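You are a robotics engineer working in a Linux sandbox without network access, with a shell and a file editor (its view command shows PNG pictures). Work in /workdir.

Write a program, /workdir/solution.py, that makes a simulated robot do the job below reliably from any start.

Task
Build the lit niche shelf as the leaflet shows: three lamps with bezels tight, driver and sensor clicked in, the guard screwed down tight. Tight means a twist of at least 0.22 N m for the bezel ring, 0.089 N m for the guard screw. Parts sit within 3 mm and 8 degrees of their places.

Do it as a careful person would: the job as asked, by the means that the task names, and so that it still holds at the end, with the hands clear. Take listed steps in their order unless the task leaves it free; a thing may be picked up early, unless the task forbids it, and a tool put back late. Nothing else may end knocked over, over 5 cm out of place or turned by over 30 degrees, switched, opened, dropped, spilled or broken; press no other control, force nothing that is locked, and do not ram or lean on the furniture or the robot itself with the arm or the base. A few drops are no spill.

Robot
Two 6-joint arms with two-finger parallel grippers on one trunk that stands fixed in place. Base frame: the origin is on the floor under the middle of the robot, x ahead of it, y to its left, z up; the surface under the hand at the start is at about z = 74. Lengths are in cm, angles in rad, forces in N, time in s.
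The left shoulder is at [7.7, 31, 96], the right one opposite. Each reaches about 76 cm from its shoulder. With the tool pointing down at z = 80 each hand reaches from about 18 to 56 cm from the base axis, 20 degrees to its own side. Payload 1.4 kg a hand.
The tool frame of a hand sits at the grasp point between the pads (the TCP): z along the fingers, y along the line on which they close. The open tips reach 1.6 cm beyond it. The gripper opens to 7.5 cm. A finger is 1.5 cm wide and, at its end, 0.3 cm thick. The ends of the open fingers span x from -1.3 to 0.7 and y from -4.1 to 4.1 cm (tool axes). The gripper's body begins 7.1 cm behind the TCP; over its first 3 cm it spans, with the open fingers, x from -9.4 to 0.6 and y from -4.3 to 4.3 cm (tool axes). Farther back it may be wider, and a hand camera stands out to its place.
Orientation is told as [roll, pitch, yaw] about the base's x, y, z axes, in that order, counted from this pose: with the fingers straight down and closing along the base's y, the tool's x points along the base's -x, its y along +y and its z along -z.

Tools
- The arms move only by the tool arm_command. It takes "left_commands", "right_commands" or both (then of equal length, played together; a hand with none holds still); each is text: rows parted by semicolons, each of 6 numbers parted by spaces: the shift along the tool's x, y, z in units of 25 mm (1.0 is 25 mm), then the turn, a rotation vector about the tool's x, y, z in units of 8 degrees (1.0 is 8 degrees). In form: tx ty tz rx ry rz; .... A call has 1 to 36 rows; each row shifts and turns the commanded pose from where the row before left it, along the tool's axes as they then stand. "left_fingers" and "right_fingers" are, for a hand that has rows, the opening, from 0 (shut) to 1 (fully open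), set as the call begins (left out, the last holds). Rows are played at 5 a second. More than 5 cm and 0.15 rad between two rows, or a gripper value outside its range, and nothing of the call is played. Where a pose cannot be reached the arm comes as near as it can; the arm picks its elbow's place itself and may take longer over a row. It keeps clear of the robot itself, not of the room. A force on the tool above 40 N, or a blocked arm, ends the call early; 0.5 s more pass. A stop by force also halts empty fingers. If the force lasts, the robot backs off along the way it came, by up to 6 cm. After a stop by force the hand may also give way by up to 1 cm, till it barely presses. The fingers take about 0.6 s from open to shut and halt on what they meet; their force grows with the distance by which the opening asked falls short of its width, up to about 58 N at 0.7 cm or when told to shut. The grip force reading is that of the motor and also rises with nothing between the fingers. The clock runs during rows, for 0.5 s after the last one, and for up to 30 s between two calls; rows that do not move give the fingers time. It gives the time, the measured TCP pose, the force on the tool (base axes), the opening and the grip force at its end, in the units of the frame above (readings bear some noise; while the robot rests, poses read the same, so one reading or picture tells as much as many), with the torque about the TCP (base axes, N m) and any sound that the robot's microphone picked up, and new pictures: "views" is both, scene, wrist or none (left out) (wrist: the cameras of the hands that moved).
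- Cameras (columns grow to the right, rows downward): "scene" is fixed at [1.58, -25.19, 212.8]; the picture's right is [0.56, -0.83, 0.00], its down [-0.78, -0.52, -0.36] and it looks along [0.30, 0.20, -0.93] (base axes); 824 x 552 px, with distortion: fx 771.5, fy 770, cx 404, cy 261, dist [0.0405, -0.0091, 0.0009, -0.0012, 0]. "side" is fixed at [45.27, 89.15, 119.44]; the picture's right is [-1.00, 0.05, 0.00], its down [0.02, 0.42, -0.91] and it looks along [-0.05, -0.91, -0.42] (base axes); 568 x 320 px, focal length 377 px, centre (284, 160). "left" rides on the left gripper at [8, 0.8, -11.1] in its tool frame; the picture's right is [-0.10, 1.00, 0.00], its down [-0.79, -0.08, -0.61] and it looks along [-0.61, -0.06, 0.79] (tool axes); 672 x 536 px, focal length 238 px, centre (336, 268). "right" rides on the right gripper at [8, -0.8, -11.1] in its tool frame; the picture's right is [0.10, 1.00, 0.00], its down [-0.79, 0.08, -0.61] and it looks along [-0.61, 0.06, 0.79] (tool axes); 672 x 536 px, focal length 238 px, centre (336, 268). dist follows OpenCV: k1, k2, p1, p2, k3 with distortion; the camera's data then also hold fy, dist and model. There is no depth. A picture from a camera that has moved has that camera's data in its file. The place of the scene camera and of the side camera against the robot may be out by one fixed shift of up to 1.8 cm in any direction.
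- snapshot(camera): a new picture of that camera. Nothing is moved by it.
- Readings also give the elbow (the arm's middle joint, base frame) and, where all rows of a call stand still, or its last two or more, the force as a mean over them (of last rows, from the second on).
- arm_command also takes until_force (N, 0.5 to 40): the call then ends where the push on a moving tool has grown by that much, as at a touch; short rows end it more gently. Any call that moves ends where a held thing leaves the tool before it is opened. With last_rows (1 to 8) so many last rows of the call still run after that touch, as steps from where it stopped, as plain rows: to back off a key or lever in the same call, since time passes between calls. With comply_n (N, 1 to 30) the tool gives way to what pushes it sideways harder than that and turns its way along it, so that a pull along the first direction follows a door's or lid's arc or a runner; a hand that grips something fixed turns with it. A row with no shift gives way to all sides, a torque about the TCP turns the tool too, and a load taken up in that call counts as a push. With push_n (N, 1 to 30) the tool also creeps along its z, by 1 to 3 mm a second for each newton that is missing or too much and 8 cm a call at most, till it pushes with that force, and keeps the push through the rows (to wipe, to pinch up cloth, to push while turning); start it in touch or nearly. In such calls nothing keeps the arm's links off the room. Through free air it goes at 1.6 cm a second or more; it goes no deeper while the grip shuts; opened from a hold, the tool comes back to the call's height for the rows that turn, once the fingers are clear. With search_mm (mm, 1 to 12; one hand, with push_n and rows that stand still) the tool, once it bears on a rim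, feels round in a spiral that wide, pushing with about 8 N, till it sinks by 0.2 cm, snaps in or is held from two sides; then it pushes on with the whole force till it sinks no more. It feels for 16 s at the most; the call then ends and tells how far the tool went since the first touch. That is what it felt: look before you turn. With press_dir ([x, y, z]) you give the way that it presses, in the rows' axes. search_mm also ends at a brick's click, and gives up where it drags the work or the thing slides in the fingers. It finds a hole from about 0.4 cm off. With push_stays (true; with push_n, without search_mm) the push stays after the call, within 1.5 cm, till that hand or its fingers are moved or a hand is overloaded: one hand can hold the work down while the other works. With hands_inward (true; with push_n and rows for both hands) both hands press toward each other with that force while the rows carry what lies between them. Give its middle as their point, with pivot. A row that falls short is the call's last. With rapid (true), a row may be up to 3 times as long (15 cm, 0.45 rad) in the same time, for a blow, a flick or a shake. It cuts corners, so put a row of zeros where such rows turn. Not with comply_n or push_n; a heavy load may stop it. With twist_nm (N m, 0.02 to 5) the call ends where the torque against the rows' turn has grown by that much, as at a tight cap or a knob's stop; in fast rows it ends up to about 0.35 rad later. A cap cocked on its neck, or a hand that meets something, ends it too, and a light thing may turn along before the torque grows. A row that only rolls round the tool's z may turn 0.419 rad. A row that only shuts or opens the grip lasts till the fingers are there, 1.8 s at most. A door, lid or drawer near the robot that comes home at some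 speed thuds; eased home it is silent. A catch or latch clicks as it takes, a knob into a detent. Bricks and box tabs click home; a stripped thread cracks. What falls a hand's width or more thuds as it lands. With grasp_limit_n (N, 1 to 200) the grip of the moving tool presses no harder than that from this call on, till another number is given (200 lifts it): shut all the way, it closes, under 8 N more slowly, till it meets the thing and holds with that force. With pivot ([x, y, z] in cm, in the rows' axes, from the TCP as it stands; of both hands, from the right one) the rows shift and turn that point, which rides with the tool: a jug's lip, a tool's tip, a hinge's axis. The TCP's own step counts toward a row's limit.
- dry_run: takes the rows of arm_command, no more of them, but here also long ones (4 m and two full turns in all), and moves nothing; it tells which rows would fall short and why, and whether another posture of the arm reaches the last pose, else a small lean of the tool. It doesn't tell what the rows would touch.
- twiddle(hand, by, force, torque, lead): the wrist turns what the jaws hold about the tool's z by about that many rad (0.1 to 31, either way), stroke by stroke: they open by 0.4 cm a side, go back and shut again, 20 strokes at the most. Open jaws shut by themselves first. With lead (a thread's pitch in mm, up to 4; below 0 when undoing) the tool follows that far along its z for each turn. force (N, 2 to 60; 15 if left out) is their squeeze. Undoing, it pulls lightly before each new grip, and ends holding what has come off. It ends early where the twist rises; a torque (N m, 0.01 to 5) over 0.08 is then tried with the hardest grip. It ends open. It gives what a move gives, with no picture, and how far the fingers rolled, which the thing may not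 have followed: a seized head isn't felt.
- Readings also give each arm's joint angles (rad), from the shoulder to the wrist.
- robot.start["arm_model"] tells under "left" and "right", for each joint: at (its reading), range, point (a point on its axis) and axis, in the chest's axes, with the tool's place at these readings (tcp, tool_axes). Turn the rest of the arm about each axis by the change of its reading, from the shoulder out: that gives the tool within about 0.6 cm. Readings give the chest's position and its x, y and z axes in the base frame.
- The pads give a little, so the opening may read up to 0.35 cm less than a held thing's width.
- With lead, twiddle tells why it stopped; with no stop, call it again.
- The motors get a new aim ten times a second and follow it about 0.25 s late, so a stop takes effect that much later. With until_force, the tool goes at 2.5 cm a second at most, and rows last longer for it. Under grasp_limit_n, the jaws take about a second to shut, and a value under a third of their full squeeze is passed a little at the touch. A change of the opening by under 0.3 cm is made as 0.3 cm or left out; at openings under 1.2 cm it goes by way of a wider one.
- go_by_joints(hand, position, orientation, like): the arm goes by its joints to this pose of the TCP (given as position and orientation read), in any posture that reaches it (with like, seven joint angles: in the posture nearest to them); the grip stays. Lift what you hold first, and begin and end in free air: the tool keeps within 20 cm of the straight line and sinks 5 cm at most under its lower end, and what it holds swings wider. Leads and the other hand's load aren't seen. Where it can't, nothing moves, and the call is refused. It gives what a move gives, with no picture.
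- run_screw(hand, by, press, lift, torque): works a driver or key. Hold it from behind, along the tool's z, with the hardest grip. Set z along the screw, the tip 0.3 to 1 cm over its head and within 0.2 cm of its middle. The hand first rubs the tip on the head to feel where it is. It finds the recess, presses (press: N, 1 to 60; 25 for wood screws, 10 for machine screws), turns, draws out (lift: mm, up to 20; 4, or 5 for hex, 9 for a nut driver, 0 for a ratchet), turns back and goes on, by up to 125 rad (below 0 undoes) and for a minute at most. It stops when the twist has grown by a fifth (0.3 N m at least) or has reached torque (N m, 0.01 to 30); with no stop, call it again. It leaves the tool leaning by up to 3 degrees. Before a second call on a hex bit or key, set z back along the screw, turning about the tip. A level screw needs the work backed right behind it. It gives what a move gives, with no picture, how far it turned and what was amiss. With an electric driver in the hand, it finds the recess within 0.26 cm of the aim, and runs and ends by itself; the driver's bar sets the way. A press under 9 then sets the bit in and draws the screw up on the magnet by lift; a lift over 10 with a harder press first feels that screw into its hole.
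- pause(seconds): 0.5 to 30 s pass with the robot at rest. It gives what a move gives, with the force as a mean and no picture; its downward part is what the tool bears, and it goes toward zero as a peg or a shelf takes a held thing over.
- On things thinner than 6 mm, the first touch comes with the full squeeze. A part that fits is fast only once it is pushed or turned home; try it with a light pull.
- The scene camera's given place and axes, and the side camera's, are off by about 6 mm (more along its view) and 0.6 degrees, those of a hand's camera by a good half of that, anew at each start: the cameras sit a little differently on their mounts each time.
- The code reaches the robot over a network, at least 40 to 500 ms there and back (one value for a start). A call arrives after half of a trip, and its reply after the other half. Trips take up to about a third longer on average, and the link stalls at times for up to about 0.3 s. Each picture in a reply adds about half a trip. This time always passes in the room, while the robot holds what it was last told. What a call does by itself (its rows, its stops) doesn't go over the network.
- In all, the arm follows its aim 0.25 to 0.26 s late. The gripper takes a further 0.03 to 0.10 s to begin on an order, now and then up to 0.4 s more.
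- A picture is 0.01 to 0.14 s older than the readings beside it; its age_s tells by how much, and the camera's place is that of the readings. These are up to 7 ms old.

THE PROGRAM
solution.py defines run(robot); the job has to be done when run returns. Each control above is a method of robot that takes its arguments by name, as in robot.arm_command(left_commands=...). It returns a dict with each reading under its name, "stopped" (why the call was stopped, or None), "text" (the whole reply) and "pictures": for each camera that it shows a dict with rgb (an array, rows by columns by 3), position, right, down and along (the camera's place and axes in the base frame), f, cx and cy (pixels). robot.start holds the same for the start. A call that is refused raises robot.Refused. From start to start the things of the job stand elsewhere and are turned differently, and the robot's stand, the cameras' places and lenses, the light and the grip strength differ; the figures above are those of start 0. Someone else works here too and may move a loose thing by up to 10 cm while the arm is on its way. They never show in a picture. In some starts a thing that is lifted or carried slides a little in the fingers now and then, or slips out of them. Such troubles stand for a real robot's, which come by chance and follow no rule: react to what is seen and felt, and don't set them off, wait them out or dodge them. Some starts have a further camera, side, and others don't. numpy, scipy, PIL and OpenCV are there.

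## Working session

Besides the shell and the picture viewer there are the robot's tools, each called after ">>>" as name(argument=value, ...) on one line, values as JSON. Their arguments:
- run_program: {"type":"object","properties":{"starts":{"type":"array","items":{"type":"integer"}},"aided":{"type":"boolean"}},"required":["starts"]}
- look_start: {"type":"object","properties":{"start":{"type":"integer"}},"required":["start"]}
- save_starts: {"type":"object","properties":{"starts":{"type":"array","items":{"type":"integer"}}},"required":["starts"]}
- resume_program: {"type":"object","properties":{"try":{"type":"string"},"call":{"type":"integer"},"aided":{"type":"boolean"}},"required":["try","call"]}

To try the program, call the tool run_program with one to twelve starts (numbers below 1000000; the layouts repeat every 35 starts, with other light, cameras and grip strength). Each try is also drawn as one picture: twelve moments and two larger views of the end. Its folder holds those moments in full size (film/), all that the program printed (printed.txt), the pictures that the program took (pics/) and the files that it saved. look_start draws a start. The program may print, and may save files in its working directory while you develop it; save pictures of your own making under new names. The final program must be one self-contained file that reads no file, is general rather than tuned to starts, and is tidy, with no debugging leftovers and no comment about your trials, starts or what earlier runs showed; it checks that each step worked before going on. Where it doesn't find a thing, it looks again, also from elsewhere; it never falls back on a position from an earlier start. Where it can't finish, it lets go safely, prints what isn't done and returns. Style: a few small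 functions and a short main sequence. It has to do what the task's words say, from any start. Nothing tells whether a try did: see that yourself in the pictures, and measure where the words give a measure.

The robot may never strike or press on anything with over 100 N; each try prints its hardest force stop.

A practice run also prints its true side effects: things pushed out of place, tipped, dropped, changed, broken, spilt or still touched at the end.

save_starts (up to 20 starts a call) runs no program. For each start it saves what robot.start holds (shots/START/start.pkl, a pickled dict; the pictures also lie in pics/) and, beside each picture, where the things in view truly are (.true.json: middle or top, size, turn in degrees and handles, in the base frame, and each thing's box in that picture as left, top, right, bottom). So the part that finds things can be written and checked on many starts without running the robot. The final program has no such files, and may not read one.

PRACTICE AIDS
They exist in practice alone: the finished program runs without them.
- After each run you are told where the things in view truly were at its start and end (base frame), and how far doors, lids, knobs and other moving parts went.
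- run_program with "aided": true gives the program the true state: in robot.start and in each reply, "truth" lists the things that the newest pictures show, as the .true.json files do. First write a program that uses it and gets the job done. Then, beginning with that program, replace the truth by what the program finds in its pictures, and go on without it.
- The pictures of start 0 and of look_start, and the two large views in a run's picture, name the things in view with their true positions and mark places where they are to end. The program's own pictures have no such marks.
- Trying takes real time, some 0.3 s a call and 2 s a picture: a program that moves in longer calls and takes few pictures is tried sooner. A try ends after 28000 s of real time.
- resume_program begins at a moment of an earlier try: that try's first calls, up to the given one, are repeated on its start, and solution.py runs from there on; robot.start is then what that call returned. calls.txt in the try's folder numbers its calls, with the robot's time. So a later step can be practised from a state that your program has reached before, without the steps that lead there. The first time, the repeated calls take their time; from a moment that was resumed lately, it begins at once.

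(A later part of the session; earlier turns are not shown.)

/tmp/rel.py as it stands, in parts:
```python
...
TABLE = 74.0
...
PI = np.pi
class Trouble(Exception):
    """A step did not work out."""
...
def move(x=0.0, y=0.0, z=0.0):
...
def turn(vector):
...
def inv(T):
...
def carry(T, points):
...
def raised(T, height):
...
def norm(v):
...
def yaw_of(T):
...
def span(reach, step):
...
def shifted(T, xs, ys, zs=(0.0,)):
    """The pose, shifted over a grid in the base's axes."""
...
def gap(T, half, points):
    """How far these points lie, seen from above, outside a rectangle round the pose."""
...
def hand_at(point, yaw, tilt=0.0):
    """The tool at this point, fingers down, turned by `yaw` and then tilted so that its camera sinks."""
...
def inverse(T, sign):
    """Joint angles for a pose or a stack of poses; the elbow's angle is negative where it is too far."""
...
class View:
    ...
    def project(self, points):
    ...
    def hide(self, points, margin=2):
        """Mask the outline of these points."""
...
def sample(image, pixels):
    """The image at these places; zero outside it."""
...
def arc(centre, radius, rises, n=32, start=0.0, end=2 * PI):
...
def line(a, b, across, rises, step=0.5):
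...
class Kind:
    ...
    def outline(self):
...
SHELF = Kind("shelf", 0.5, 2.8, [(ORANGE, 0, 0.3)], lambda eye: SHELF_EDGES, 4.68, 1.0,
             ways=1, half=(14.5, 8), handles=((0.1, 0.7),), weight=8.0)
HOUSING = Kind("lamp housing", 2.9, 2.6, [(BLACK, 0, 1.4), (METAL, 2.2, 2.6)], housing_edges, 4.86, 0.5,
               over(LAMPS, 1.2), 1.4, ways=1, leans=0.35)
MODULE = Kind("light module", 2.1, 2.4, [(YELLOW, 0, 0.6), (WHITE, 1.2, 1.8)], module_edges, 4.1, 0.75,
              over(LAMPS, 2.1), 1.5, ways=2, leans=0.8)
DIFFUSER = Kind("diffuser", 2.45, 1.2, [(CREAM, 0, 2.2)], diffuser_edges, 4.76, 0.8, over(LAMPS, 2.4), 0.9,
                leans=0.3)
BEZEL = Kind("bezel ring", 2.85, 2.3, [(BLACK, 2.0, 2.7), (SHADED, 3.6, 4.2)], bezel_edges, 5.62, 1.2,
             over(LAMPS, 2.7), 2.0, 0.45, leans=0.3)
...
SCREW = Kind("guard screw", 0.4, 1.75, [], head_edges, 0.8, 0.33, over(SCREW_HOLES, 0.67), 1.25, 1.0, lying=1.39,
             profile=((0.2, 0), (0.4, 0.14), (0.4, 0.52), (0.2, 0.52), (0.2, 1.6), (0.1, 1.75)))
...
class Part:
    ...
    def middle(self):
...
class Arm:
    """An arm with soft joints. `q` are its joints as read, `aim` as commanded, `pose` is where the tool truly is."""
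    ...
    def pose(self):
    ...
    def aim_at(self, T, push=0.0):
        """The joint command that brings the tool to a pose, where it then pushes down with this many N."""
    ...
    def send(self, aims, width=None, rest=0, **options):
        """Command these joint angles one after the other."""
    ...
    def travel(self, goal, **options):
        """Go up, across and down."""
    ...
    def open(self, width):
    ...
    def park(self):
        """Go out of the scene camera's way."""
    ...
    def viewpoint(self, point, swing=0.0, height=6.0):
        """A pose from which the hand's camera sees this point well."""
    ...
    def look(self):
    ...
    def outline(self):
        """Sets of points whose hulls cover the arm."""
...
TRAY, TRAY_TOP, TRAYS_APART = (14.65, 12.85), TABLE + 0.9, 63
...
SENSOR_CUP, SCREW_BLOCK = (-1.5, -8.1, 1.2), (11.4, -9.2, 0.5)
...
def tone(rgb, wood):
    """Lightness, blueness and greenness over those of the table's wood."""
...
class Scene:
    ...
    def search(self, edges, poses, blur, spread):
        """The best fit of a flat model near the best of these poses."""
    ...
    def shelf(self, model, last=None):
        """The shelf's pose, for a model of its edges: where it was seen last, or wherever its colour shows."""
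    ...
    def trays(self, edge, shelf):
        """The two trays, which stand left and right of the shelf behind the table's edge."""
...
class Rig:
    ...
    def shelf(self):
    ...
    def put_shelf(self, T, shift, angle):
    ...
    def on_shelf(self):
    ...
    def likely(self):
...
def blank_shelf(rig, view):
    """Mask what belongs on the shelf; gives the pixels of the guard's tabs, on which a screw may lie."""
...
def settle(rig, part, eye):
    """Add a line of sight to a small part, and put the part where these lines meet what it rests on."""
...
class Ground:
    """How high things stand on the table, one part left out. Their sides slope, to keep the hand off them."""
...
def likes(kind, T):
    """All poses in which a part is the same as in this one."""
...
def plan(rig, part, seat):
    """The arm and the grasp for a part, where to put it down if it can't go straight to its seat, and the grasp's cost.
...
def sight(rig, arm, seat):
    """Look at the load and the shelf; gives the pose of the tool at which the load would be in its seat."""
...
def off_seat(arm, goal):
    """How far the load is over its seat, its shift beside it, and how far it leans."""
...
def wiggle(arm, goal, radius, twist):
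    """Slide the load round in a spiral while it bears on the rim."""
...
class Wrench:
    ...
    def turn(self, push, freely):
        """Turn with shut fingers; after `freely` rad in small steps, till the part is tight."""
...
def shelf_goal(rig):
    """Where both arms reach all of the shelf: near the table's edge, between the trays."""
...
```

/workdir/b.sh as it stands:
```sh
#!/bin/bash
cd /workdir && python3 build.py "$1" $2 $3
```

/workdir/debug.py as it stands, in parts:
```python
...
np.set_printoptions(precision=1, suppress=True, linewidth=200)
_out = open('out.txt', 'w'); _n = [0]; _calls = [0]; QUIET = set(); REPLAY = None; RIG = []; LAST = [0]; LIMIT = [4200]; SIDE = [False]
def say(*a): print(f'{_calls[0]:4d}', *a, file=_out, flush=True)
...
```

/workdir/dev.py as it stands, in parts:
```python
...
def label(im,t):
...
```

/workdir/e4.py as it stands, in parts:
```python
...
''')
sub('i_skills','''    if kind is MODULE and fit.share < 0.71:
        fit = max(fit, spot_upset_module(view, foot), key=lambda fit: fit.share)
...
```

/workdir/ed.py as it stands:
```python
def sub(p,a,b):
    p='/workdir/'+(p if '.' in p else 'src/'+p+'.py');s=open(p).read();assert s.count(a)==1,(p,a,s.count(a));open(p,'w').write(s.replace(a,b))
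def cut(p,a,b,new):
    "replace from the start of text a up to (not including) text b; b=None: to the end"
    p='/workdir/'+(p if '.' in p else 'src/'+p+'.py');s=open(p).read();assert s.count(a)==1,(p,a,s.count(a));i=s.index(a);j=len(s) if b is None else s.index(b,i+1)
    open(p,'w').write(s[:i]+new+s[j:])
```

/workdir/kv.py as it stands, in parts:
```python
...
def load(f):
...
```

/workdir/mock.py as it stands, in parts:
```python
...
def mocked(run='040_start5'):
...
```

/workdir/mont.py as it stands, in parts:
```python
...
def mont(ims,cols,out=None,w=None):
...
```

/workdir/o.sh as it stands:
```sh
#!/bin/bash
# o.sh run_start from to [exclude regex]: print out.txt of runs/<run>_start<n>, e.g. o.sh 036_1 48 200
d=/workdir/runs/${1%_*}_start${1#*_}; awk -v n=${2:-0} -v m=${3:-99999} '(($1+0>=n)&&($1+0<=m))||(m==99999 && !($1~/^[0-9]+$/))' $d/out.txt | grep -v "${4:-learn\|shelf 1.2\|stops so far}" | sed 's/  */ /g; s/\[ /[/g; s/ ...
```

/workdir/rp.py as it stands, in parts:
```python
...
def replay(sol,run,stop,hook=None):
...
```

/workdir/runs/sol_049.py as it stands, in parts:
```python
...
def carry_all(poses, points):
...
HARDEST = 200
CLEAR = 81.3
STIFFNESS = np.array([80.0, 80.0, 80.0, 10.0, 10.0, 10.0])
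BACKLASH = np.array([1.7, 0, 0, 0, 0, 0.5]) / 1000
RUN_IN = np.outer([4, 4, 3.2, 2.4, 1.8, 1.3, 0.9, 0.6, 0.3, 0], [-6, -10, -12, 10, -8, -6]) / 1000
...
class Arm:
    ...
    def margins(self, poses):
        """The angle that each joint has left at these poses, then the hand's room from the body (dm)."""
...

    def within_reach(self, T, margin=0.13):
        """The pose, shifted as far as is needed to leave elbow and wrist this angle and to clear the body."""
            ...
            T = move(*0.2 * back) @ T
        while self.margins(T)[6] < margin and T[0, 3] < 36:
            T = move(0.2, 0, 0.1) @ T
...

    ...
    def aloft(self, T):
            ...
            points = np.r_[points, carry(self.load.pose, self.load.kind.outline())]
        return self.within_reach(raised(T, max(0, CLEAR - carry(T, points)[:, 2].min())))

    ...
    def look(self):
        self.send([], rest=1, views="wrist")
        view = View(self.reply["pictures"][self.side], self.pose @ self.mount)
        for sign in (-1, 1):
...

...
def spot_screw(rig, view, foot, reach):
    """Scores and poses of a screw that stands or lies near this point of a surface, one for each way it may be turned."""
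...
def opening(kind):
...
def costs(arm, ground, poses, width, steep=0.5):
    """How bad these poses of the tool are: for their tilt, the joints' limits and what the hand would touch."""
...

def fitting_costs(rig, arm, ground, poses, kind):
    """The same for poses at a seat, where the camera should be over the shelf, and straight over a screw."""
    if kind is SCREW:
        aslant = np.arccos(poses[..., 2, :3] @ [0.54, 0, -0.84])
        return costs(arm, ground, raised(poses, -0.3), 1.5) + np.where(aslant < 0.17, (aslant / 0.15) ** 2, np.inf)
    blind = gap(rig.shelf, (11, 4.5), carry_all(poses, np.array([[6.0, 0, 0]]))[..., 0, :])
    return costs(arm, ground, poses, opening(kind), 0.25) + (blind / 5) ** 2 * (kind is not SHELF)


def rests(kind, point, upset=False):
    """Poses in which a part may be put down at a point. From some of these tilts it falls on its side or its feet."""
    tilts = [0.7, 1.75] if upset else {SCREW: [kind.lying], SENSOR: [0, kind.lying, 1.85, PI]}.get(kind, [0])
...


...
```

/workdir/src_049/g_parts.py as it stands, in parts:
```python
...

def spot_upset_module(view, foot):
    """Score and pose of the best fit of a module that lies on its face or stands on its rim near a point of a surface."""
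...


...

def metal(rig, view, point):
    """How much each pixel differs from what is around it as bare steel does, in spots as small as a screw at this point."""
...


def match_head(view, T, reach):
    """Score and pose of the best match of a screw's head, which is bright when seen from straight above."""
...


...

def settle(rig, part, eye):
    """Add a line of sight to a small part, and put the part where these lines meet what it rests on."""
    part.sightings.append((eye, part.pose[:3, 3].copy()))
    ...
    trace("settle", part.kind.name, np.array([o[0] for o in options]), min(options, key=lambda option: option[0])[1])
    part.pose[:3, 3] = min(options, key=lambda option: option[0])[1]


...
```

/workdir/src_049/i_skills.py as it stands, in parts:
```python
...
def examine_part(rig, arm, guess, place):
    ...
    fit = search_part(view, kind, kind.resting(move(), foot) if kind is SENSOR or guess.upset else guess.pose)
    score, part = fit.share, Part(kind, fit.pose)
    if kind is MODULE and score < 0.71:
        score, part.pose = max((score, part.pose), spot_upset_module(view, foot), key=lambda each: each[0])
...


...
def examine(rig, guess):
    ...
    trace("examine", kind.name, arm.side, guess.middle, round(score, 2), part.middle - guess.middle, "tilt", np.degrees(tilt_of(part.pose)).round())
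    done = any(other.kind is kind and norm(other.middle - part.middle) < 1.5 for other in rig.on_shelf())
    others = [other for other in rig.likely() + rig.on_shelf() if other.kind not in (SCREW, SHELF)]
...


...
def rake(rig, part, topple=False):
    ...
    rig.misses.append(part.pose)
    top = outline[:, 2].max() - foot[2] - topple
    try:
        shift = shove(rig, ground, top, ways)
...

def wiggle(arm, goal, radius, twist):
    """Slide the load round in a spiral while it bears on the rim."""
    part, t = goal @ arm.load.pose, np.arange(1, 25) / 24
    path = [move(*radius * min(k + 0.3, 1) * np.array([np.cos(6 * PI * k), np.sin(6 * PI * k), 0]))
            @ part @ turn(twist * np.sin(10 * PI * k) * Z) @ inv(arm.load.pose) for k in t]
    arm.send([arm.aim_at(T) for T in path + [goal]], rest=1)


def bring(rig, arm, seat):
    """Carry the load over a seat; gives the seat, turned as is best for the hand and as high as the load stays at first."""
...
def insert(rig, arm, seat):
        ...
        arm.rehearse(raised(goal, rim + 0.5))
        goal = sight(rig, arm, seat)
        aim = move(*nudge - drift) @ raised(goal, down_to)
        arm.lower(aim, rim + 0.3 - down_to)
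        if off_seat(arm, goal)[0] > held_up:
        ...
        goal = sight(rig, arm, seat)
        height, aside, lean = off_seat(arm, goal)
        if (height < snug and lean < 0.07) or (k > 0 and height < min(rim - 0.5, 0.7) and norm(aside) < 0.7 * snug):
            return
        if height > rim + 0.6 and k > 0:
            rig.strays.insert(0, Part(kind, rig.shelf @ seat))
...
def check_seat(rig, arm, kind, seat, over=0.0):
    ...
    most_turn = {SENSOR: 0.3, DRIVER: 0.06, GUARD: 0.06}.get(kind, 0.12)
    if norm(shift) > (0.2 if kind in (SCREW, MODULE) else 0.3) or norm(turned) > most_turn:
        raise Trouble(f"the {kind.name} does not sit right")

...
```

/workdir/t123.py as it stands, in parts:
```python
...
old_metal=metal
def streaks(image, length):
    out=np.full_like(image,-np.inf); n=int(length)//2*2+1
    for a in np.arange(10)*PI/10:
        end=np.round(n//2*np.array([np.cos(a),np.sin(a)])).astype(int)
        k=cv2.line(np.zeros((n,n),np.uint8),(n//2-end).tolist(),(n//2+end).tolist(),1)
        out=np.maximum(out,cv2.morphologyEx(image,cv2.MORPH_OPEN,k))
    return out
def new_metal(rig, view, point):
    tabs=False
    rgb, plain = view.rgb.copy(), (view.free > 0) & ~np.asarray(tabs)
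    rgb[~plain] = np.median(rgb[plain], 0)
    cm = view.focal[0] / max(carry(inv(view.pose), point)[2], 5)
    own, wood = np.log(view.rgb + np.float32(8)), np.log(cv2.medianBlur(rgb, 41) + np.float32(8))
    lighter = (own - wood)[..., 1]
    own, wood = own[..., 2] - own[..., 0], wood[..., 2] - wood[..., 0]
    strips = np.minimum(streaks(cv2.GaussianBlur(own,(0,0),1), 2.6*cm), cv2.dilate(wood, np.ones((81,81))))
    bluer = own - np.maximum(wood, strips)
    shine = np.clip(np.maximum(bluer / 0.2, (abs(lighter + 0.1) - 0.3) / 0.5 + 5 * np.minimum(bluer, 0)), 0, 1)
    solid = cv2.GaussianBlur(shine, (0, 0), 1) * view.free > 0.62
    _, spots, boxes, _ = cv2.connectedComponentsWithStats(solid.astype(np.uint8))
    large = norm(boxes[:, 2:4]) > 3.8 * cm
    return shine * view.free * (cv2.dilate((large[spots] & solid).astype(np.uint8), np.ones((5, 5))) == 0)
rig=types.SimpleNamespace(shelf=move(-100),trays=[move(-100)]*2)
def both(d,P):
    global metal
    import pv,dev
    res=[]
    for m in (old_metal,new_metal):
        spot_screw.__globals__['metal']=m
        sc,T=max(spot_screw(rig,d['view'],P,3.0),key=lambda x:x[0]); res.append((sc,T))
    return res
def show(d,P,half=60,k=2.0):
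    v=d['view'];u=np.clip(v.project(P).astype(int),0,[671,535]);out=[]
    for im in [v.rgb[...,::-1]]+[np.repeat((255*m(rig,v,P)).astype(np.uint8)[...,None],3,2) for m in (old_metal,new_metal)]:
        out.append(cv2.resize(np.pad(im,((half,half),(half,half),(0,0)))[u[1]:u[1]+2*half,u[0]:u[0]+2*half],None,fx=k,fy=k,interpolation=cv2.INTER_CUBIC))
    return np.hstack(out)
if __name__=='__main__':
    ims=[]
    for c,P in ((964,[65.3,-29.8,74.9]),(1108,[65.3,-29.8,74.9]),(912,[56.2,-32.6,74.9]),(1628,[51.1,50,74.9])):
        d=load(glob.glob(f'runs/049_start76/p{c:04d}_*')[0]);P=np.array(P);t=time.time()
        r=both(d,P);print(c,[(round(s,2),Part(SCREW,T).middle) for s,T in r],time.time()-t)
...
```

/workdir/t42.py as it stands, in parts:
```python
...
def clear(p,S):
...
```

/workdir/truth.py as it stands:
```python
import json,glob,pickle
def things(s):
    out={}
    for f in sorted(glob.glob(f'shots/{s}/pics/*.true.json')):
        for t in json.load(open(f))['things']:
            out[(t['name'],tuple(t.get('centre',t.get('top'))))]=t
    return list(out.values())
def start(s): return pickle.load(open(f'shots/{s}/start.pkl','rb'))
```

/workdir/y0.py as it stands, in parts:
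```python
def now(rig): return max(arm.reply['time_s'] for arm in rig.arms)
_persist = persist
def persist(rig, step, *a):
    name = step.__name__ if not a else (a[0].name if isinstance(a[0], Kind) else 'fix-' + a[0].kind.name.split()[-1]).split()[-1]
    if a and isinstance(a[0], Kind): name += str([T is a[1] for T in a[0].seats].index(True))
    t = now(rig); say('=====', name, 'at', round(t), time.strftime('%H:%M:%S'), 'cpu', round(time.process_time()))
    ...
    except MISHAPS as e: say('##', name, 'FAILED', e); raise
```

```bash
cd /workdir && cp -r src src_049b && cat > e50.py <<'E'
from ed import *
cut('g_parts','def metal(rig','def match_head','''def streaks(image, length):
    """What is left of a picture without its peaks that are nowhere this many pixels long."""
    n, kept = int(length / 2), []
    for end in np.round(n * arc(0 * Z, 1, Z, 10, 0, PI)[:, :2]).astype(int):
        stroke = cv2.line(np.zeros((2 * n + 1,) * 2, np.uint8), (n - end).tolist(), (n + end).tolist(), 1)
        kept.append(cv2.morphologyEx(image, cv2.MORPH_OPEN, stroke))
    return np.max(kept, 0)


def tray_tint(rig, view, blueness, point):
    """The blueness of a tray near this point. Beside the table's wood, a grey tray may look like steel."""
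    near = shifted(move(*point[:2], TRAY_TOP), span(6, 0.4), span(6, 0.4))[:, :3, 3]
    pixels = view.project(near)
    on_tray = (np.minimum(*[gap(T, np.subtract(TRAY, 0.5), near) for T in rig.trays]) == 0) & (sample(view.free, pixels) > 0.9)
    return np.percentile(sample(blueness, pixels)[on_tray], 60) + 0.03 if on_tray.sum() > 80 else -np.inf


def metal(rig, view, point):
    """How much each pixel differs from what is around it as bare steel does, in spots as small as a screw at this point."""
    tabs = gap(rig.shelf, SHELF.half, point) < 3 and blank_shelf(rig, view)
    if norm(point[:2] - carry(rig.trays[1], SENSOR_CUP)[:2]) < 8:
        view.hide(carry(rig.trays[1], arc(SENSOR_CUP, 1.2, Z, 16)[:, :3]), 1)
    rgb, plain = view.rgb.copy(), (view.free > 0) & ~np.asarray(tabs)
    rgb[~plain] = np.median(rgb[plain], 0)
    cm = view.focal[0] / max(carry(inv(view.pose), point)[2], 5)
    own, wood = np.log(view.rgb + np.float32(8)), np.log(cv2.medianBlur(rgb, 41) + np.float32(8))
    lighter, blueness = own[..., 1] - wood[..., 1], own[..., 2] - own[..., 0]
    smooth = cv2.GaussianBlur(blueness, (0, 0), 1)
    strips = np.minimum(streaks(smooth, 2.6 * cm), np.float32(tray_tint(rig, view, smooth, point)))
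    bluer = blueness - np.maximum(wood[..., 2] - wood[..., 0], strips)
    shine = np.clip(np.maximum(bluer / 0.2, (abs(lighter + 0.1) - 0.3) / 0.5 + 5 * np.minimum(bluer, 0)), 0, 1)
    if np.any(tabs):
        light = np.log(view.rgb[tabs, 1] + 8.0)
        shine[tabs] = np.interp(light - np.percentile(light, 60), [-0.9, -0.6, 0.08, 0.3], [1, 0, 0, 1])
    solid = cv2.GaussianBlur(shine, (0, 0), 1) * view.free > 0.62
    _, spots, boxes, _ = cv2.connectedComponentsWithStats(solid.astype(np.uint8))
    large = norm(boxes[:, 2:4]) > 3.8 * cm
    return shine * view.free * (cv2.dilate((large[spots] & solid).astype(np.uint8), np.ones((5, 5))) == 0)


''')
sub('g_parts','''    """Add a line of sight to a small part, and put the part where these lines meet what it rests on."""''','''    """Add a line of sight to a small part and put it where these lines meet what it rests on; gives whether they do."""''')
sub('g_parts','''    part.pose[:3, 3] = min(options, key=lambda option: option[0])[1]
''','''    misfit, part.pose[:3, 3] = min(options, key=lambda option: option[0])
    return misfit < 60 and part.middle[2] > TABLE - 0.8
''')
sub('i_skills','''        settle(rig, part, eye)
    return scores.max(), part''','''        agreed = settle(rig, part, eye)
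    return scores.max() - 0.25 * (not agreed), part''')
sub('g_parts','''def spot_upset_module''','''def plain_face(view, T):
    """Whether the picture shows one tint all over the top of a diffuser in this pose."""
    pixels = view.project(carry(T, np.vstack([arc(0 * Z, radius, Z, 16)[:, :3] for radius in (0.1, 0.6, 1.2, 1.9)])))
    red, _, blue = np.log(sample(view.image, pixels)[sample(view.free, pixels) > 0.9] + 8).T
    return len(red) > 0 and np.ptp(blue - red) < 0.22


def spot_upset_module''')
sub('i_skills','''    score, part = fit.share, Part(kind, fit.pose)
''','''    score, part = fit.share - 0.2 * (kind is DIFFUSER and not plain_face(view, fit.pose)), Part(kind, fit.pose)
''')
sub('i_skills','''    if norm(shift) > (0.2 if kind in (SCREW, MODULE) else 0.3) or norm(turned) > most_turn:
''','''    uncovered = kind is DIFFUSER and not plain_face(view, T)
    if norm(shift) > (0.2 if kind in (SCREW, MODULE) else 0.3) or norm(turned) > most_turn or uncovered:
''')
sub('i_skills',"norm(other.middle - part.middle) < 1.5 for other in rig.on_shelf())","norm(other.middle - part.middle) < max(1.5, kind.radius + 0.5) for other in rig.on_shelf())")
sub('i_skills',"    top = outline[:, 2].max() - foot[2] - topple\n","    top = max(outline[:, 2].max() - foot[2] - topple, 0.3)\n")
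cut('i_skills','def wiggle','def bring','''def wiggle(arm, goal, radius, twist):
    """Slide the load round in a spiral while it bears on the rim; a diffuser lightly, as it is apt to tip."""
    part, t = raised(goal, 0.45 * (arm.load.kind is DIFFUSER)) @ arm.load.pose, np.arange(1, 25) / 24
    path = [move(*radius * min(k + 0.3, 1) * np.array([np.cos(6 * PI * k), np.sin(6 * PI * k), 0]))
            @ part @ turn(twist * np.sin(10 * PI * k) * Z) @ inv(arm.load.pose) for k in t]
    arm.send([arm.aim_at(T) for T in path + [goal]], rest=1)


''')
sub('i_skills','''        goal = sight(rig, arm, seat)
        aim = move(*nudge - drift) @ raised(goal, down_to)
''','''        goal, held = sight(rig, arm, seat), arm.load.pose
        aim = move(*nudge - drift) @ raised(goal, down_to)
''')
sub('i_skills','''        height, aside, lean = off_seat(arm, goal)
        if (height < snug''','''        height, aside, lean = off_seat(arm, goal)
        if kind is DIFFUSER and norm((arm.load.pose - held)[:3, 3]) > 0.45:
            raise Trouble("the diffuser has moved in the fingers")
        if (height < snug''')
E
python3 e50.py; grep -h -A1 'lowered\|off seat' runs/049_start71/out.txt | head -0; ./o.sh 049_71 225 256 'learn\|shelf 1.2\|stops so far\|rehearse' 130 | tail -32; python3 - <<'E'
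import re,glob,numpy as np
# shifts of the diffuser's fit between the sighting before and after a lowering
out=[]
for f in sorted(glob.glob('/workdir/runs/04[69]*/out.txt')):
    stage='';prev=''
    for l in open(f):
        if '=====' in l: stage=l.split()[2]
        if stage.startswith('diffuser'):
            if ' load ' in l and 'off seat' in prev:
                v=np.array(re.search(r'\[(.*)\]',l).group(1).split(),float); out.append((np.linalg.norm(v[:3]).round(1),f[14:25],l.split()[0]))
            if ' load ' in l or 'off seat' in l or 'rehearse' in l: prev=l
out.sort(reverse=True);print(len(out),[(float(a),b,c) for a,b,c in out[:14]])
E
cat t121.py | head -40
```

```text
 225 load False 0.73 33 [0.2 0.1 -0.4 -0.1 -0.2 -0.]
 226 off seat [0.1 -1.3 5.3] [-0.3 -0.7 -0.2]
 228 load True 0.76 32 [6. 0.3 -7.5 1.7 -0.7 0.6]
 228 off seat [-1. -6.9 12.4] [0.7 -2.1 -0.5]
 232 load False 0.6 25 [0.2 -0. -0.1 -0. -0.1 -0.]
 233 off seat [3.6 -1.4 13.5] [-2. -1.8 0.6]
 235 load False 0.63 26 [-0.8 -0.2 0.2 -0.1 0.1 -0.]
 235 off seat [3.1 -2.7 13.3] [-3.5 -1.9 1.2]
 239 load False 0.52 22 [0.4 0.2 0.1 -0.1 -0.1 -0.]
 240 off seat [-1.3 -2.9 5.6] [-1.1 -1.2 -0.2]
 242 load False 0.6 25 [1. -0. -0.4 0.1 -0.2 -0.]
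 242 off seat [-1.1 -4.8 6.6] [-1.5 -1.7 -0.4]
 245 load True 0.59 29 [3.1 0.4 9.6 -1.1 -0.4 -0.4]
 246 off seat [-1. 0.4 2.8] [-1. -1.2 -0.1]
 248 load True 0.61 31 [2.5 -1. 0.4 0.2 -0.1 0.1]
 248 off seat [-1.3 -3.6 2.1] [-1.8 -1.4 -0.3]
 252 track diffuser 0.59 [-0.2 -0.3 0.6] tilt 0.0
 252 check diffuser [-1.8 -2.1 0.] 5.764201206529265 [0.1 0.1 -0.]
 252 ## diffuser0 OK 136
 252 ===== diffuser1 at 650 16:13:21 cpu 55
74 [(9.6, '049_start71', '228'), (9.3, '046_start21', '336'), (7.5, '046_start21', '341'), (6.9, '049_start81', '294'), (6.0, '046_start21', '348'), (2.7, '049_start71', '248'), (1.1, '049_start71', '242'), (0.9, '049_start81', '288'), (0.8, '049_start77', '299'), (0.8, '049_start71', '235'), (0.7, '049_start74', '232'), (0.7, '046_start3/', '408'), (0.7, '046_start21', '354'), (0.6, '049_start78', '310')]
from data import *
rows=[]
for d in sorted(glob.glob('runs/049_start*')):
    tp=tape0(d)
    for i in range(2,len(tp)):
        n,a,r=tp[i]
        for side in SIDES:
            if a.get('views')=='wrist' and side+'_commands' in a and side+'_position' in tp[i-1][2]:
                p=np.array(r[side+'_position'])-tp[i-1][2][side+'_position']; q=r[side+'_joint angles']
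                rows.append((q[3],q[1],q[4],norm(p),int(d.split('start')[1]),i,q[0]))
R=np.array(rows); np.save('/tmp/R.npy',R)
for lo,hi in ((.3,.45),(.45,.55),(.55,.65),(.65,.8),(.8,1),(1,1.5),(1.5,3.1)):
    m=(R[:,0]>=lo)&(R[:,0]<hi); print(lo,hi,m.sum(),np.percentile(R[m,3]*10,[50,75,90,97,100]).round(1))
print(R[np.argsort(-R[:,3])[:25]].round(2))
```

```bash
cd /workdir && python3 t121.py 2>&1 | head -24; grep -n "viewpoint\|within_reach(.*0\.2)" src/*.py | cut -c1-170; python3 - <<'E'
from dev import *
class R: start=start(0)
a=Arm(R,'left')
for d in (45,50,55,58,60,62,65,70):
    for h in (6,):
        T=a.viewpoint(np.array([6+d,30,75.]),0,h); q=inverse(T,1); print(d,T[:3,3],q[2].round(2),q[3].round(2), norm((T@a.mount)[:3,3]-[6+d,30,75]).round(1))
for d in (44,48,50,52,54,56):
    for z in (79.5,83):
        print(d,z,inverse(hand_at([6+d,30,z],0),1)[2:4].round(2),end='; ')
E
```

```text
0.3 0.45 14 [ 2.8  6.5 11.  16.9 20.6]
0.45 0.55 177 [ 0.9  2.6  4.9  8.5 29.6]
0.55 0.65 195 [ 0.6  1.4  2.9  5.1 14.8]
0.65 0.8 198 [0.4 1.  1.8 3.1 4.9]
0.8 1 268 [ 0.2  0.5  1.3  2.4 12.9]
1 1.5 1025 [0.2 0.4 0.9 1.5 9.1]
1.5 3.1 1471 [0.1 0.3 0.6 1.1 3. ]
[[   0.52    1.21    1.03    2.96   74.   1376.      0.29]
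 [   0.42    1.27    1.03    2.06   74.    710.      0.95]
 [   0.52    1.23    1.1     1.73   74.   1328.      0.32]
 [   0.51    1.18    1.23    1.61   74.     15.      0.69]
 [   0.57    1.3     0.69    1.48   76.   1090.      0.3 ]
 [   0.83    1.12    0.77    1.29   76.   1457.      0.24]
 [   0.31    1.36    1.13    1.12   74.    585.      0.94]
 [   0.39    1.29    1.34    1.08   74.    451.      0.89]
 [   0.54    1.22    1.09    1.03   74.   1594.      0.26]
 [   0.3     1.35    1.23    0.94   74.    678.      0.88]
 [   1.08    0.92    1.19    0.91   74.   1540.      0.27]
 [   0.52    1.24    1.06    0.89   74.    966.      0.29]
 [   1.1     0.91    1.18    0.88   74.   1596.      0.29]
 [   0.51    1.29    1.15    0.87   74.    640.     -0.17]
 [   0.81    1.08    1.16    0.86   74.   1209.      0.18]
 [   0.51    1.14    1.3     0.8    74.   1683.      0.26]
 [   0.29    1.31    1.08    0.8    74.    735.      0.93]
src/d_arm.py:224:    def viewpoint(self, point, swing=0.0, height=6.0):
src/d_arm.py:228:        return self.within_reach(hand_at(point + height * Z, np.arctan2(way[1], way[0]) + swing, tilt), 0.2)
src/f_rig.py:137:                self.use(arm).travel(arm.viewpoint(self.shelf[:3, 3], swing * arm.sign, 8), width=OPEN)
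src/f_rig.py:180:                self.use(arm).travel(arm.viewpoint(carry(self.edge, [x, y * arm.sign, 0]), 0, 14), width=OPEN)
src/i_skills.py:8:        arm.travel(arm.within_reach(move(*side * T[:3, 1] * [1, 1, 0]) @ T, 0.2), width=width)
src/i_skills.py:55:    return arm, arm.viewpoint(point, swing)
45 [51. 30. 81.] 1.26 0.88 18.5
50 [56. 30. 81.] 1.13 0.8 18.1
55 [61. 30. 81.] 0.98 0.72 17.6
58 [64. 30. 81.] 0.88 0.67 17.2
60 [66. 30. 81.] 0.79 0.65 17.0
62 [68. 30. 81.] 0.69 0.63 16.7
65 [69.4 30.  81. ] 0.59 0.63 17.8
70 [69.4 30.  81. ] 0.59 0.63 22.1
44 79.5 [1.09 1.05]; 44 83 [1.03 1.16]; 48 79.5 [0.56 1.31]; 48 83 [0.31 1.51]; 50 79.5 [-1.1   2.82]; 50 83 [-1.15  2.93]; 52 79.5 [-1.26  2.97]; 52 83 [-1.31  3.08]; 54 79.5 [-1.43  3.13]; 54 83 [-1.48  3.24]; 56 79.5 [-1.6  3.3]; 56 83 [-1.65  3.41]; 
```

```bash
cd /workdir && cat > e51.py <<'E'
from ed import *
cut('d_arm','    def within_reach','        while self.margins(T)[6]','''    def within_reach(self, T, margin=0.13, calm=False):
        """The pose, shifted as far as is needed to leave elbow and wrist this angle and to clear the body.

        A nearly straight arm sways; to be calm it has to be bent further.
        """
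        back = np.r_[self.shoulder - T[:2, 3], 0] / norm(self.shoulder - T[:2, 3])
        while (self.margins(T)[2:4] < [BENT if calm else margin, margin]).any() and norm(self.shoulder - T[:2, 3]) > 20:
            T = move(*0.2 * back) @ T
''')
sub('d_arm','CLEAR = 81.3\n','CLEAR = 81.3\nBENT = 0.4\n')
sub('d_arm','''        return self.within_reach(raised(T, max(0, CLEAR - carry(T, points)[:, 2].min())))''',
'''        clear = CLEAR + 1.5 * (self.margins(T)[2] < BENT)
        return self.within_reach(raised(T, max(0, clear - carry(T, points)[:, 2].min())), calm=True)''')
sub('d_arm','+ swing, tilt), 0.2)','+ swing, tilt), 0.2, calm=True)')
sub('i_skills','@ T, 0.2), width=width)','@ T, 0.2, calm=True), width=width)')
sub('d_arm','''        self.send([], rest=1, views="wrist")
''','''        """A picture of the hand's camera, taken once the arm is at rest."""
        for _ in range(4):
            before = self.pose
            self.send([], rest=1, views="wrist")
            if norm((self.pose - before)[:3, 3]) < 0.25:
                break
''')
cut('h_plan','def fitting_costs','def rests','''def fitting_costs(rig, arm, ground, poses, kind):
    """The same for poses at a seat, where the arm should be calm and the camera over the shelf, or straight over a screw."""
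    sway = 3 * np.exp(-np.maximum(arm.margins(poses)[..., 2] - BENT / 2, 0) / 0.15)
    if kind is SCREW:
        aslant = np.arccos(poses[..., 2, :3] @ [0.54, 0, -0.84])
        return sway + costs(arm, ground, raised(poses, -0.3), 1.5) + np.where(aslant < 0.17, (aslant / 0.15) ** 2, np.inf)
    blind = gap(rig.shelf, (11, 4.5), carry_all(poses, np.array([[6.0, 0, 0]]))[..., 0, :])
    return sway + costs(arm, ground, poses, opening(kind), 0.25) + (blind / 5) ** 2 * (kind is not SHELF)


''')
E
python3 e51.py; cat > t127.py <<'E'
from rp import *
import pv
from pv import load, View
for sol,run,cs in (('sol_049.py','049_start76',[(964,[65.3,-29.8,74.9]),(1038,[65.3,-29.8,74.9]),(1108,[65.3,-29.8,74.9]),(912,[56.2,-32.6,74.9]),(1628,[51.1,50,74.9]),(968,[63.1,-19,74.9]),(1096,[63.9,-17.7,74.9]),(1036,[63.6,-18.7,74.9])]),):
    G,rig=replay(sol,run,20)
    r=type('R',(),{})(); r.trays=rig.trays; r.shelf=pv.move(-100)
    for c,P in cs:
        d=load(glob.glob(f'runs/{run}/p{c:04d}_*')[0]);P=np.array(P)
        s,T=max(pv.spot_screw(r,d['view'],P,3.0),key=lambda x:x[0]); print(c,round(float(s),2),pv.Part(pv.SCREW,T).middle)
E
python3 t127.py; grep -h "plan .* direct" runs/049*/out.txt | awk '{print $3,$4}' | sort | uniq -c; cat mock.py | head -30
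```

```text
964 0.44 [ 65.1 -29.6  75.2]
1038 0.54 [ 65.1 -29.4  75.2]
1108 0.49 [ 65.2 -29.5  75.2]
912 0.51 [ 56.  -33.4  75.2]
1628 0.09 [49.9 52.2 75.8]
968 0.31 [ 63.1 -16.4  75.8]
1096 0.31 [ 65.5 -16.1  75.2]
1036 0.17 [ 62.9 -15.7  75.4]
     42 bezel ring
      1 diffuser [26.7
      1 diffuser [33.5
      1 diffuser [34.9
      1 diffuser [38.4
      1 diffuser [39.2
      1 diffuser [39.6
      1 diffuser [39.7
      1 diffuser [44.1
      1 diffuser [44.3
      1 diffuser [45.3
      1 diffuser [45.4
      1 diffuser [50.1
      1 diffuser [51.6
      1 diffuser [51.9
      1 diffuser [52.4
      1 diffuser [53.6
      1 diffuser [55.
      1 diffuser [55.2
      1 diffuser [55.7
      1 diffuser [57.3
      1 diffuser [58.2
      1 diffuser [58.4
      2 diffuser [58.5
      1 diffuser [58.8
      1 diffuser [58.9
      2 diffuser [59.1
      1 diffuser [59.3
      1 diffuser [60.2
      2 diffuser [60.6
      1 diffuser [60.8
      1 diffuser [61.3
      2 diffuser [62.5
      1 diffuser [62.7
      1 diffuser [63.4
      1 diffuser [65.1
      1 diffuser [65.9
      1 diffuser [66.9
      1 diffuser [67.2
      1 diffuser [67.3
      1 diffuser [72.4
      1 diffuser [73.5
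      1 diffuser [74.6
      1 diffuser [75.3
     10 driver guard
     48 guard screw
     39 lamp housing
     44 light module
     10 plug-in driver
      1 shelf [36.1
      1 shelf [43.1
      1 shelf [43.3
      1 shelf [44.6
      1 shelf [45.8
      1 shelf [46.8
      1 shelf [48.3
      1 shelf [49.1
      1 shelf [49.7
      1 shelf [52.9
      1 shelf [56.2
      1 shelf [58.
     18 touch sensor
from data import *
class Mock:
    """ideal arms without contacts; pictures are stale"""
    Refused=KeyError
    def __init__(self,played,rig):
        self.start=played.start;self.r=dict(rig.arms[0].reply);self.t=0
        self.cmd={a.side:forward(a.aim,a.sign) for a in rig.arms};self.w={s:7.5 for s in SIDES};self.thing=0;self.rows=0
    def reply(self):
        r=dict(self.r,stopped=None,text='',pictures=self.start['pictures'],time_s=self.t)
        for s,T in self.cmd.items():
            r[s+'_position']=T[:3,3];r[s+'_orientation']=Rotation.from_matrix((T@DOWN)[:3,:3]).as_euler('xyz');r[s+'_width']=max(self.w[s],self.thing);r[s+'_grasp_force']=50
        return r
    def arm_command(self,**a):
        assert 1<=a.get('grasp_limit_n',1)<=200
        for s in SIDES:
            if s+'_commands' in a:
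                rows=a[s+'_commands'].split(';');assert len(rows)<=36 and rows[0]
                for row in rows:
                    v=np.array(row.split(),float)*np.repeat([2.5,np.radians(8)],3);assert norm(v[:3])<5 and norm(v[3:])<.15
                    self.cmd[s]=self.cmd[s]@pose_of(v);self.t+=.2
                self.t+=.7
                if s+'_fingers' in a: self.w[s]=7.5*a[s+'_fingers']
        return self.reply()
    def go_by_joints(self,hand,position,orientation,like=None):
        M=move(*position);M[:3,:3]=Rotation.from_euler('xyz',orientation).as_matrix();self.cmd[hand]=M@DOWN;self.t+=1;return self.reply()
    def snapshot(self,camera): return self.reply()
def mocked(run='040_start5'):
    r=Played(run);rig=Rig(r);rig.calibrate();m=Mock(r,rig);rig.robot=m
    for a in rig.arms: a.robot=m
    rig.survey();rig.sight_shelf=lambda *a:rig.shelf
```

```bash
cd /workdir && cat > t128.py <<'E'
from rp import *
import pv
from pv import load, View, label, mont
G,rig=replay('sol_049.py','049_start76',20)
r=type('R',(),{})(); r.trays=rig.trays; r.shelf=pv.move(-100);ims=[]
for f,P in (('049_start76/p0968',[63.1,-16.4,75.8]),('049_start76/p1096',[65.5,-16.1,75.2]),('049_start76/p1036',[62.9,-15.7,75.4])):
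    d=load(glob.glob(f'runs/{f}_*')[0]);P=np.array(P);v=d['view'];half=80;u=np.clip(v.project(P).astype(int),0,[671,535]);out=[]
    for im in [v.rgb[...,::-1],np.repeat((255*pv.metal(r,v,P)).astype(np.uint8)[...,None],3,2)]:
        out.append(cv2.resize(np.pad(im,((half,half),(half,half),(0,0)))[u[1]:u[1]+2*half,u[0]:u[0]+2*half],None,fx=1.7,fy=1.7,interpolation=cv2.INTER_CUBIC))
    ims.append(label(np.hstack(out),d['name']))
mont(ims,3,'v/a.png')
E
rm -f v/a.png; python3 t128.py
```

```text
(no output)
```

View /workdir/v/a.png

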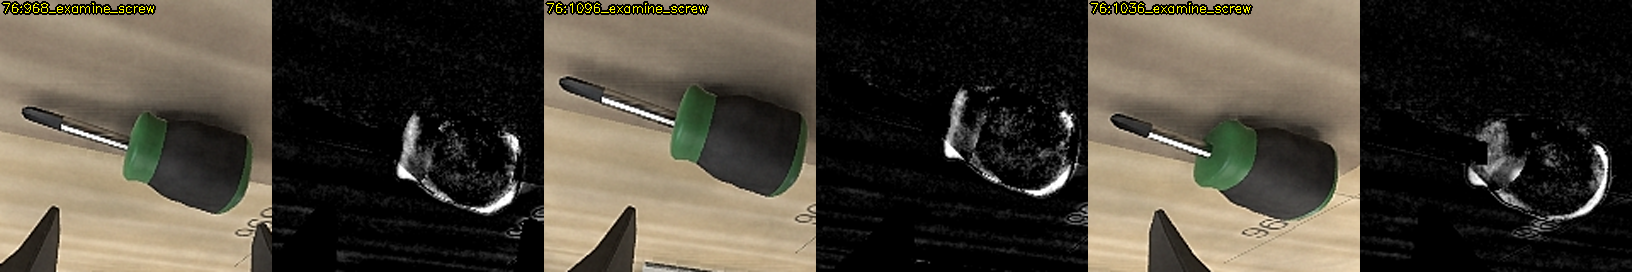

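```bash
cd /workdir && cat > e52.py <<'E'
from ed import *
sub('g_parts','''    return shine * view.free * (cv2.dilate((large[spots] & solid).astype(np.uint8), np.ones((5, 5))) == 0)''',
'''    green = cv2.erode((tone(view.image, np.median(rgb[plain], 0))[..., 2] > 0.25).astype(np.uint8), np.ones((3, 3)))
    others = (large[spots] & solid) | cv2.dilate(green, np.ones((9, 9)))    # the screwdriver's handle is green
    return shine * view.free * (cv2.dilate(others, np.ones((5, 5))) == 0)''')
E
python3 e52.py; python3 t127.py; sed -n '30,60p' mock.py; cat > t129.py <<'E'
from mock import *
import time
rig=mocked('049_start74')
if isinstance(rig,tuple): rig=rig[0]
rig.put_shelf(shelf_goal(rig),.1,.01); print(rig.shelf[:3,3],yaw_of(rig.shelf))
for kind in (HOUSING,DIFFUSER,BEZEL):
    for part,seat in zip([p for p in rig.likely() if p.kind is kind],kind.seats):
        LOG.clear();t=time.time();arm,g,st,r=plan(rig,part,rig.shelf@seat)
        seats=likes(kind,raised(seat,kind.short));P=rig.shelf@seats@g;c=fitting_costs(rig,arm,Ground(rig),P,kind)
        print(*LOG[-1][1:],'elbow',inverse(P[np.argmin(c)],arm.sign)[2].round(2),round(time.time()-t,1))
        arm.travel(raised(part.pose@g,4));arm.travel(raised(P[np.argmin(c)],3));arm.look();arm.park()
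E
python3 t129.py; grep 'plan' runs/049_start74/out.txt | grep 'bezel\|shelf' | head -5 | cut -c1-150
```

```text
964 0.44 [ 65.1 -29.6  75.2]
1038 0.54 [ 65.1 -29.4  75.2]
1108 0.49 [ 65.2 -29.5  75.2]
912 0.51 [ 56.  -33.4  75.2]
1628 0.09 [49.9 52.2 75.8]
968 0.03 [ 62.7 -20.1  75.2]
1096 0.08 [ 62.5 -14.5  75.8]
1036 0.03 [ 63.1 -17.6  75.2]
    rig.survey();rig.sight_shelf=lambda *a:rig.shelf
    return rig,m
  25    plan shelf [46.8  7.5 76.8] tilt 0.0 left direct 2.9 best 2.9 take 0.6 hand tilt 6.0 None
 301    plan bezel ring [ 38.5 -12.7  77. ] tilt 0.0 right direct 0.4 best 0.4 take 0.0 hand tilt 0.0 None
 430    plan bezel ring [ 37.7 -21.9  77. ] tilt 0.0 right direct 2.5 best 2.5 take 0.4 hand tilt 18.0 None
 554    plan bezel ring [ 40.9 -36.2  77. ] tilt 18.0 right direct 6.2 best 6.2 take 0.2 hand tilt 12.0 None
 572    plan bezel ring [ 41.  -36.2  77. ] tilt 17.0 right direct 6.7 best 6.7 take 0.6 hand tilt 17.0 NoneTraceback (most recent call last):
  File "/workdir/t129.py", line 3, in <module>
    rig=mocked('049_start74')
  File "/workdir/mock.py", line 28, in mocked
    r=Played(run);rig=Rig(r);rig.calibrate();m=Mock(r,rig);rig.robot=m
                             ~~~~~~~~~~~~~^^
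  File "/workdir/src/f_rig.py", line 147, in calibrate
    self.study_shelf()
    ~~~~~~~~~~~~~~~~^^
  File "/workdir/src/f_rig.py", line 138, in study_shelf
    self.sight_shelf(arm, arm.look())
                          ~~~~~~~~^^
  File "/workdir/src/d_arm.py", line 239, in look
    self.send([], rest=1, views="wrist")
    ~~~~~~~~~^^^^^^^^^^^^^^^^^^^^^^^^^^^
  File "/workdir/src/d_arm.py", line 115, in send
    self.run_rows(rows + [np.zeros(6)] * rest, width, **options)
    ~~~~~~~~~~~~~^^^^^^^^^^^^^^^^^^^^^^^^^^^^^^^^^^^^^^^^^^^^^^^
  File "/workdir/src/d_arm.py", line 130, in run_rows
    self.call(self.robot.arm_command, **{self.side + "_commands": ";".join(rows[first:first + 36])}, **options)
    ~~~~~~~~~^^^^^^^^^^^^^^^^^^^^^^^^^^^^^^^^^^^^^^^^^^^^^^^^^^^^^^^^^^^^^^^^^^^^^^^^^^^^^^^^^^^^^^^^^^^^^^^^^^
  File "/workdir/src/d_arm.py", line 119, in call
    self.read(control(**arguments))
              ~~~~~~~^^^^^^^^^^^^^
  File "/workdir/data.py", line 25, in <lambda>
    def __getattr__(self,name): return lambda **a:self.serve(name)
                                                  ~~~~~~~~~~^^^^^^
  File "/workdir/data.py", line 23, in serve
    was,a,r=self.tape[self.n];assert was==name,(was,name,self.n);self.n+=1
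                                     ^^^^^^^^^
AssertionError: ('go_by_joints', 'arm_command', 19)
```

```bash
cd /workdir && sed -i 's/^def mocked(run=\(.*\)):/def mocked(run=\1):\n    look=Arm.look\n    def once(self):\n        send=self.send;n=[0]\n        def s(*a,**k):\n            n[0]+=1\n            if n[0]==1: send(*a,**k)\n        self.send=s\n        try: return look(self)\n        finally: del self.send\n    Arm.look=once/' mock.py && python3 t129.py 2>&1 | cut -c1-220
```

```text
[34.246 11.461 76.8  ] 1.5707963267948966
lamp housing [38.013 43.837 77.5  ] tilt 0.0 left direct 0.1 best 0.1 take 0.1 hand tilt 0.0 None elbow 1.33 0.5
lamp housing [37.766 34.915 77.5  ] tilt 0.0 left direct 0.0 best 0.0 take 0.0 hand tilt 0.0 None elbow 1.7 0.5
lamp housing [38.261 52.76  77.5  ] tilt 0.0 left direct 0.0 best 0.0 take 0.0 hand tilt 0.0 None elbow 1.9 0.5
diffuser [56.193 41.076 76.1  ] tilt 0.0 left direct 0.5 best 0.5 take 0.5 hand tilt 0.0 None elbow 1.32 0.6
diffuser [60.903 30.318 75.2  ] tilt 0.0 left direct 2.2 best 2.2 take 0.6 hand tilt 18.0 None elbow 1.94 0.6
diffuser [59.207 50.119 76.1  ] tilt 0.0 left direct 3.6 best 3.6 take 2.9 hand tilt 12.0 None elbow 1.85 0.6
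bezel ring [ 38.671 -12.034  77.2  ] tilt 0.0 right direct 0.5 best 0.5 take 0.0 hand tilt 0.0 None elbow 1.3 0.6
bezel ring [ 37.677 -21.23   77.2  ] tilt 0.0 right direct 3.7 best 3.7 take 0.7 hand tilt 24.0 None elbow 1.23 0.6
bezel ring [27.633 30.014 76.3  ] tilt 0.0 left direct 2.8 best 2.8 take 2.6 hand tilt 6.0 None elbow 1.92 0.6
```

```bash
cd /workdir && sed -i 's/LIMIT = \[4200\]/LIMIT = [4600]/' debug.py && ./b.sh y0.py && cp solution.py runs/sol_050.py && cp -r src src_050
```

```text
(no output)
```

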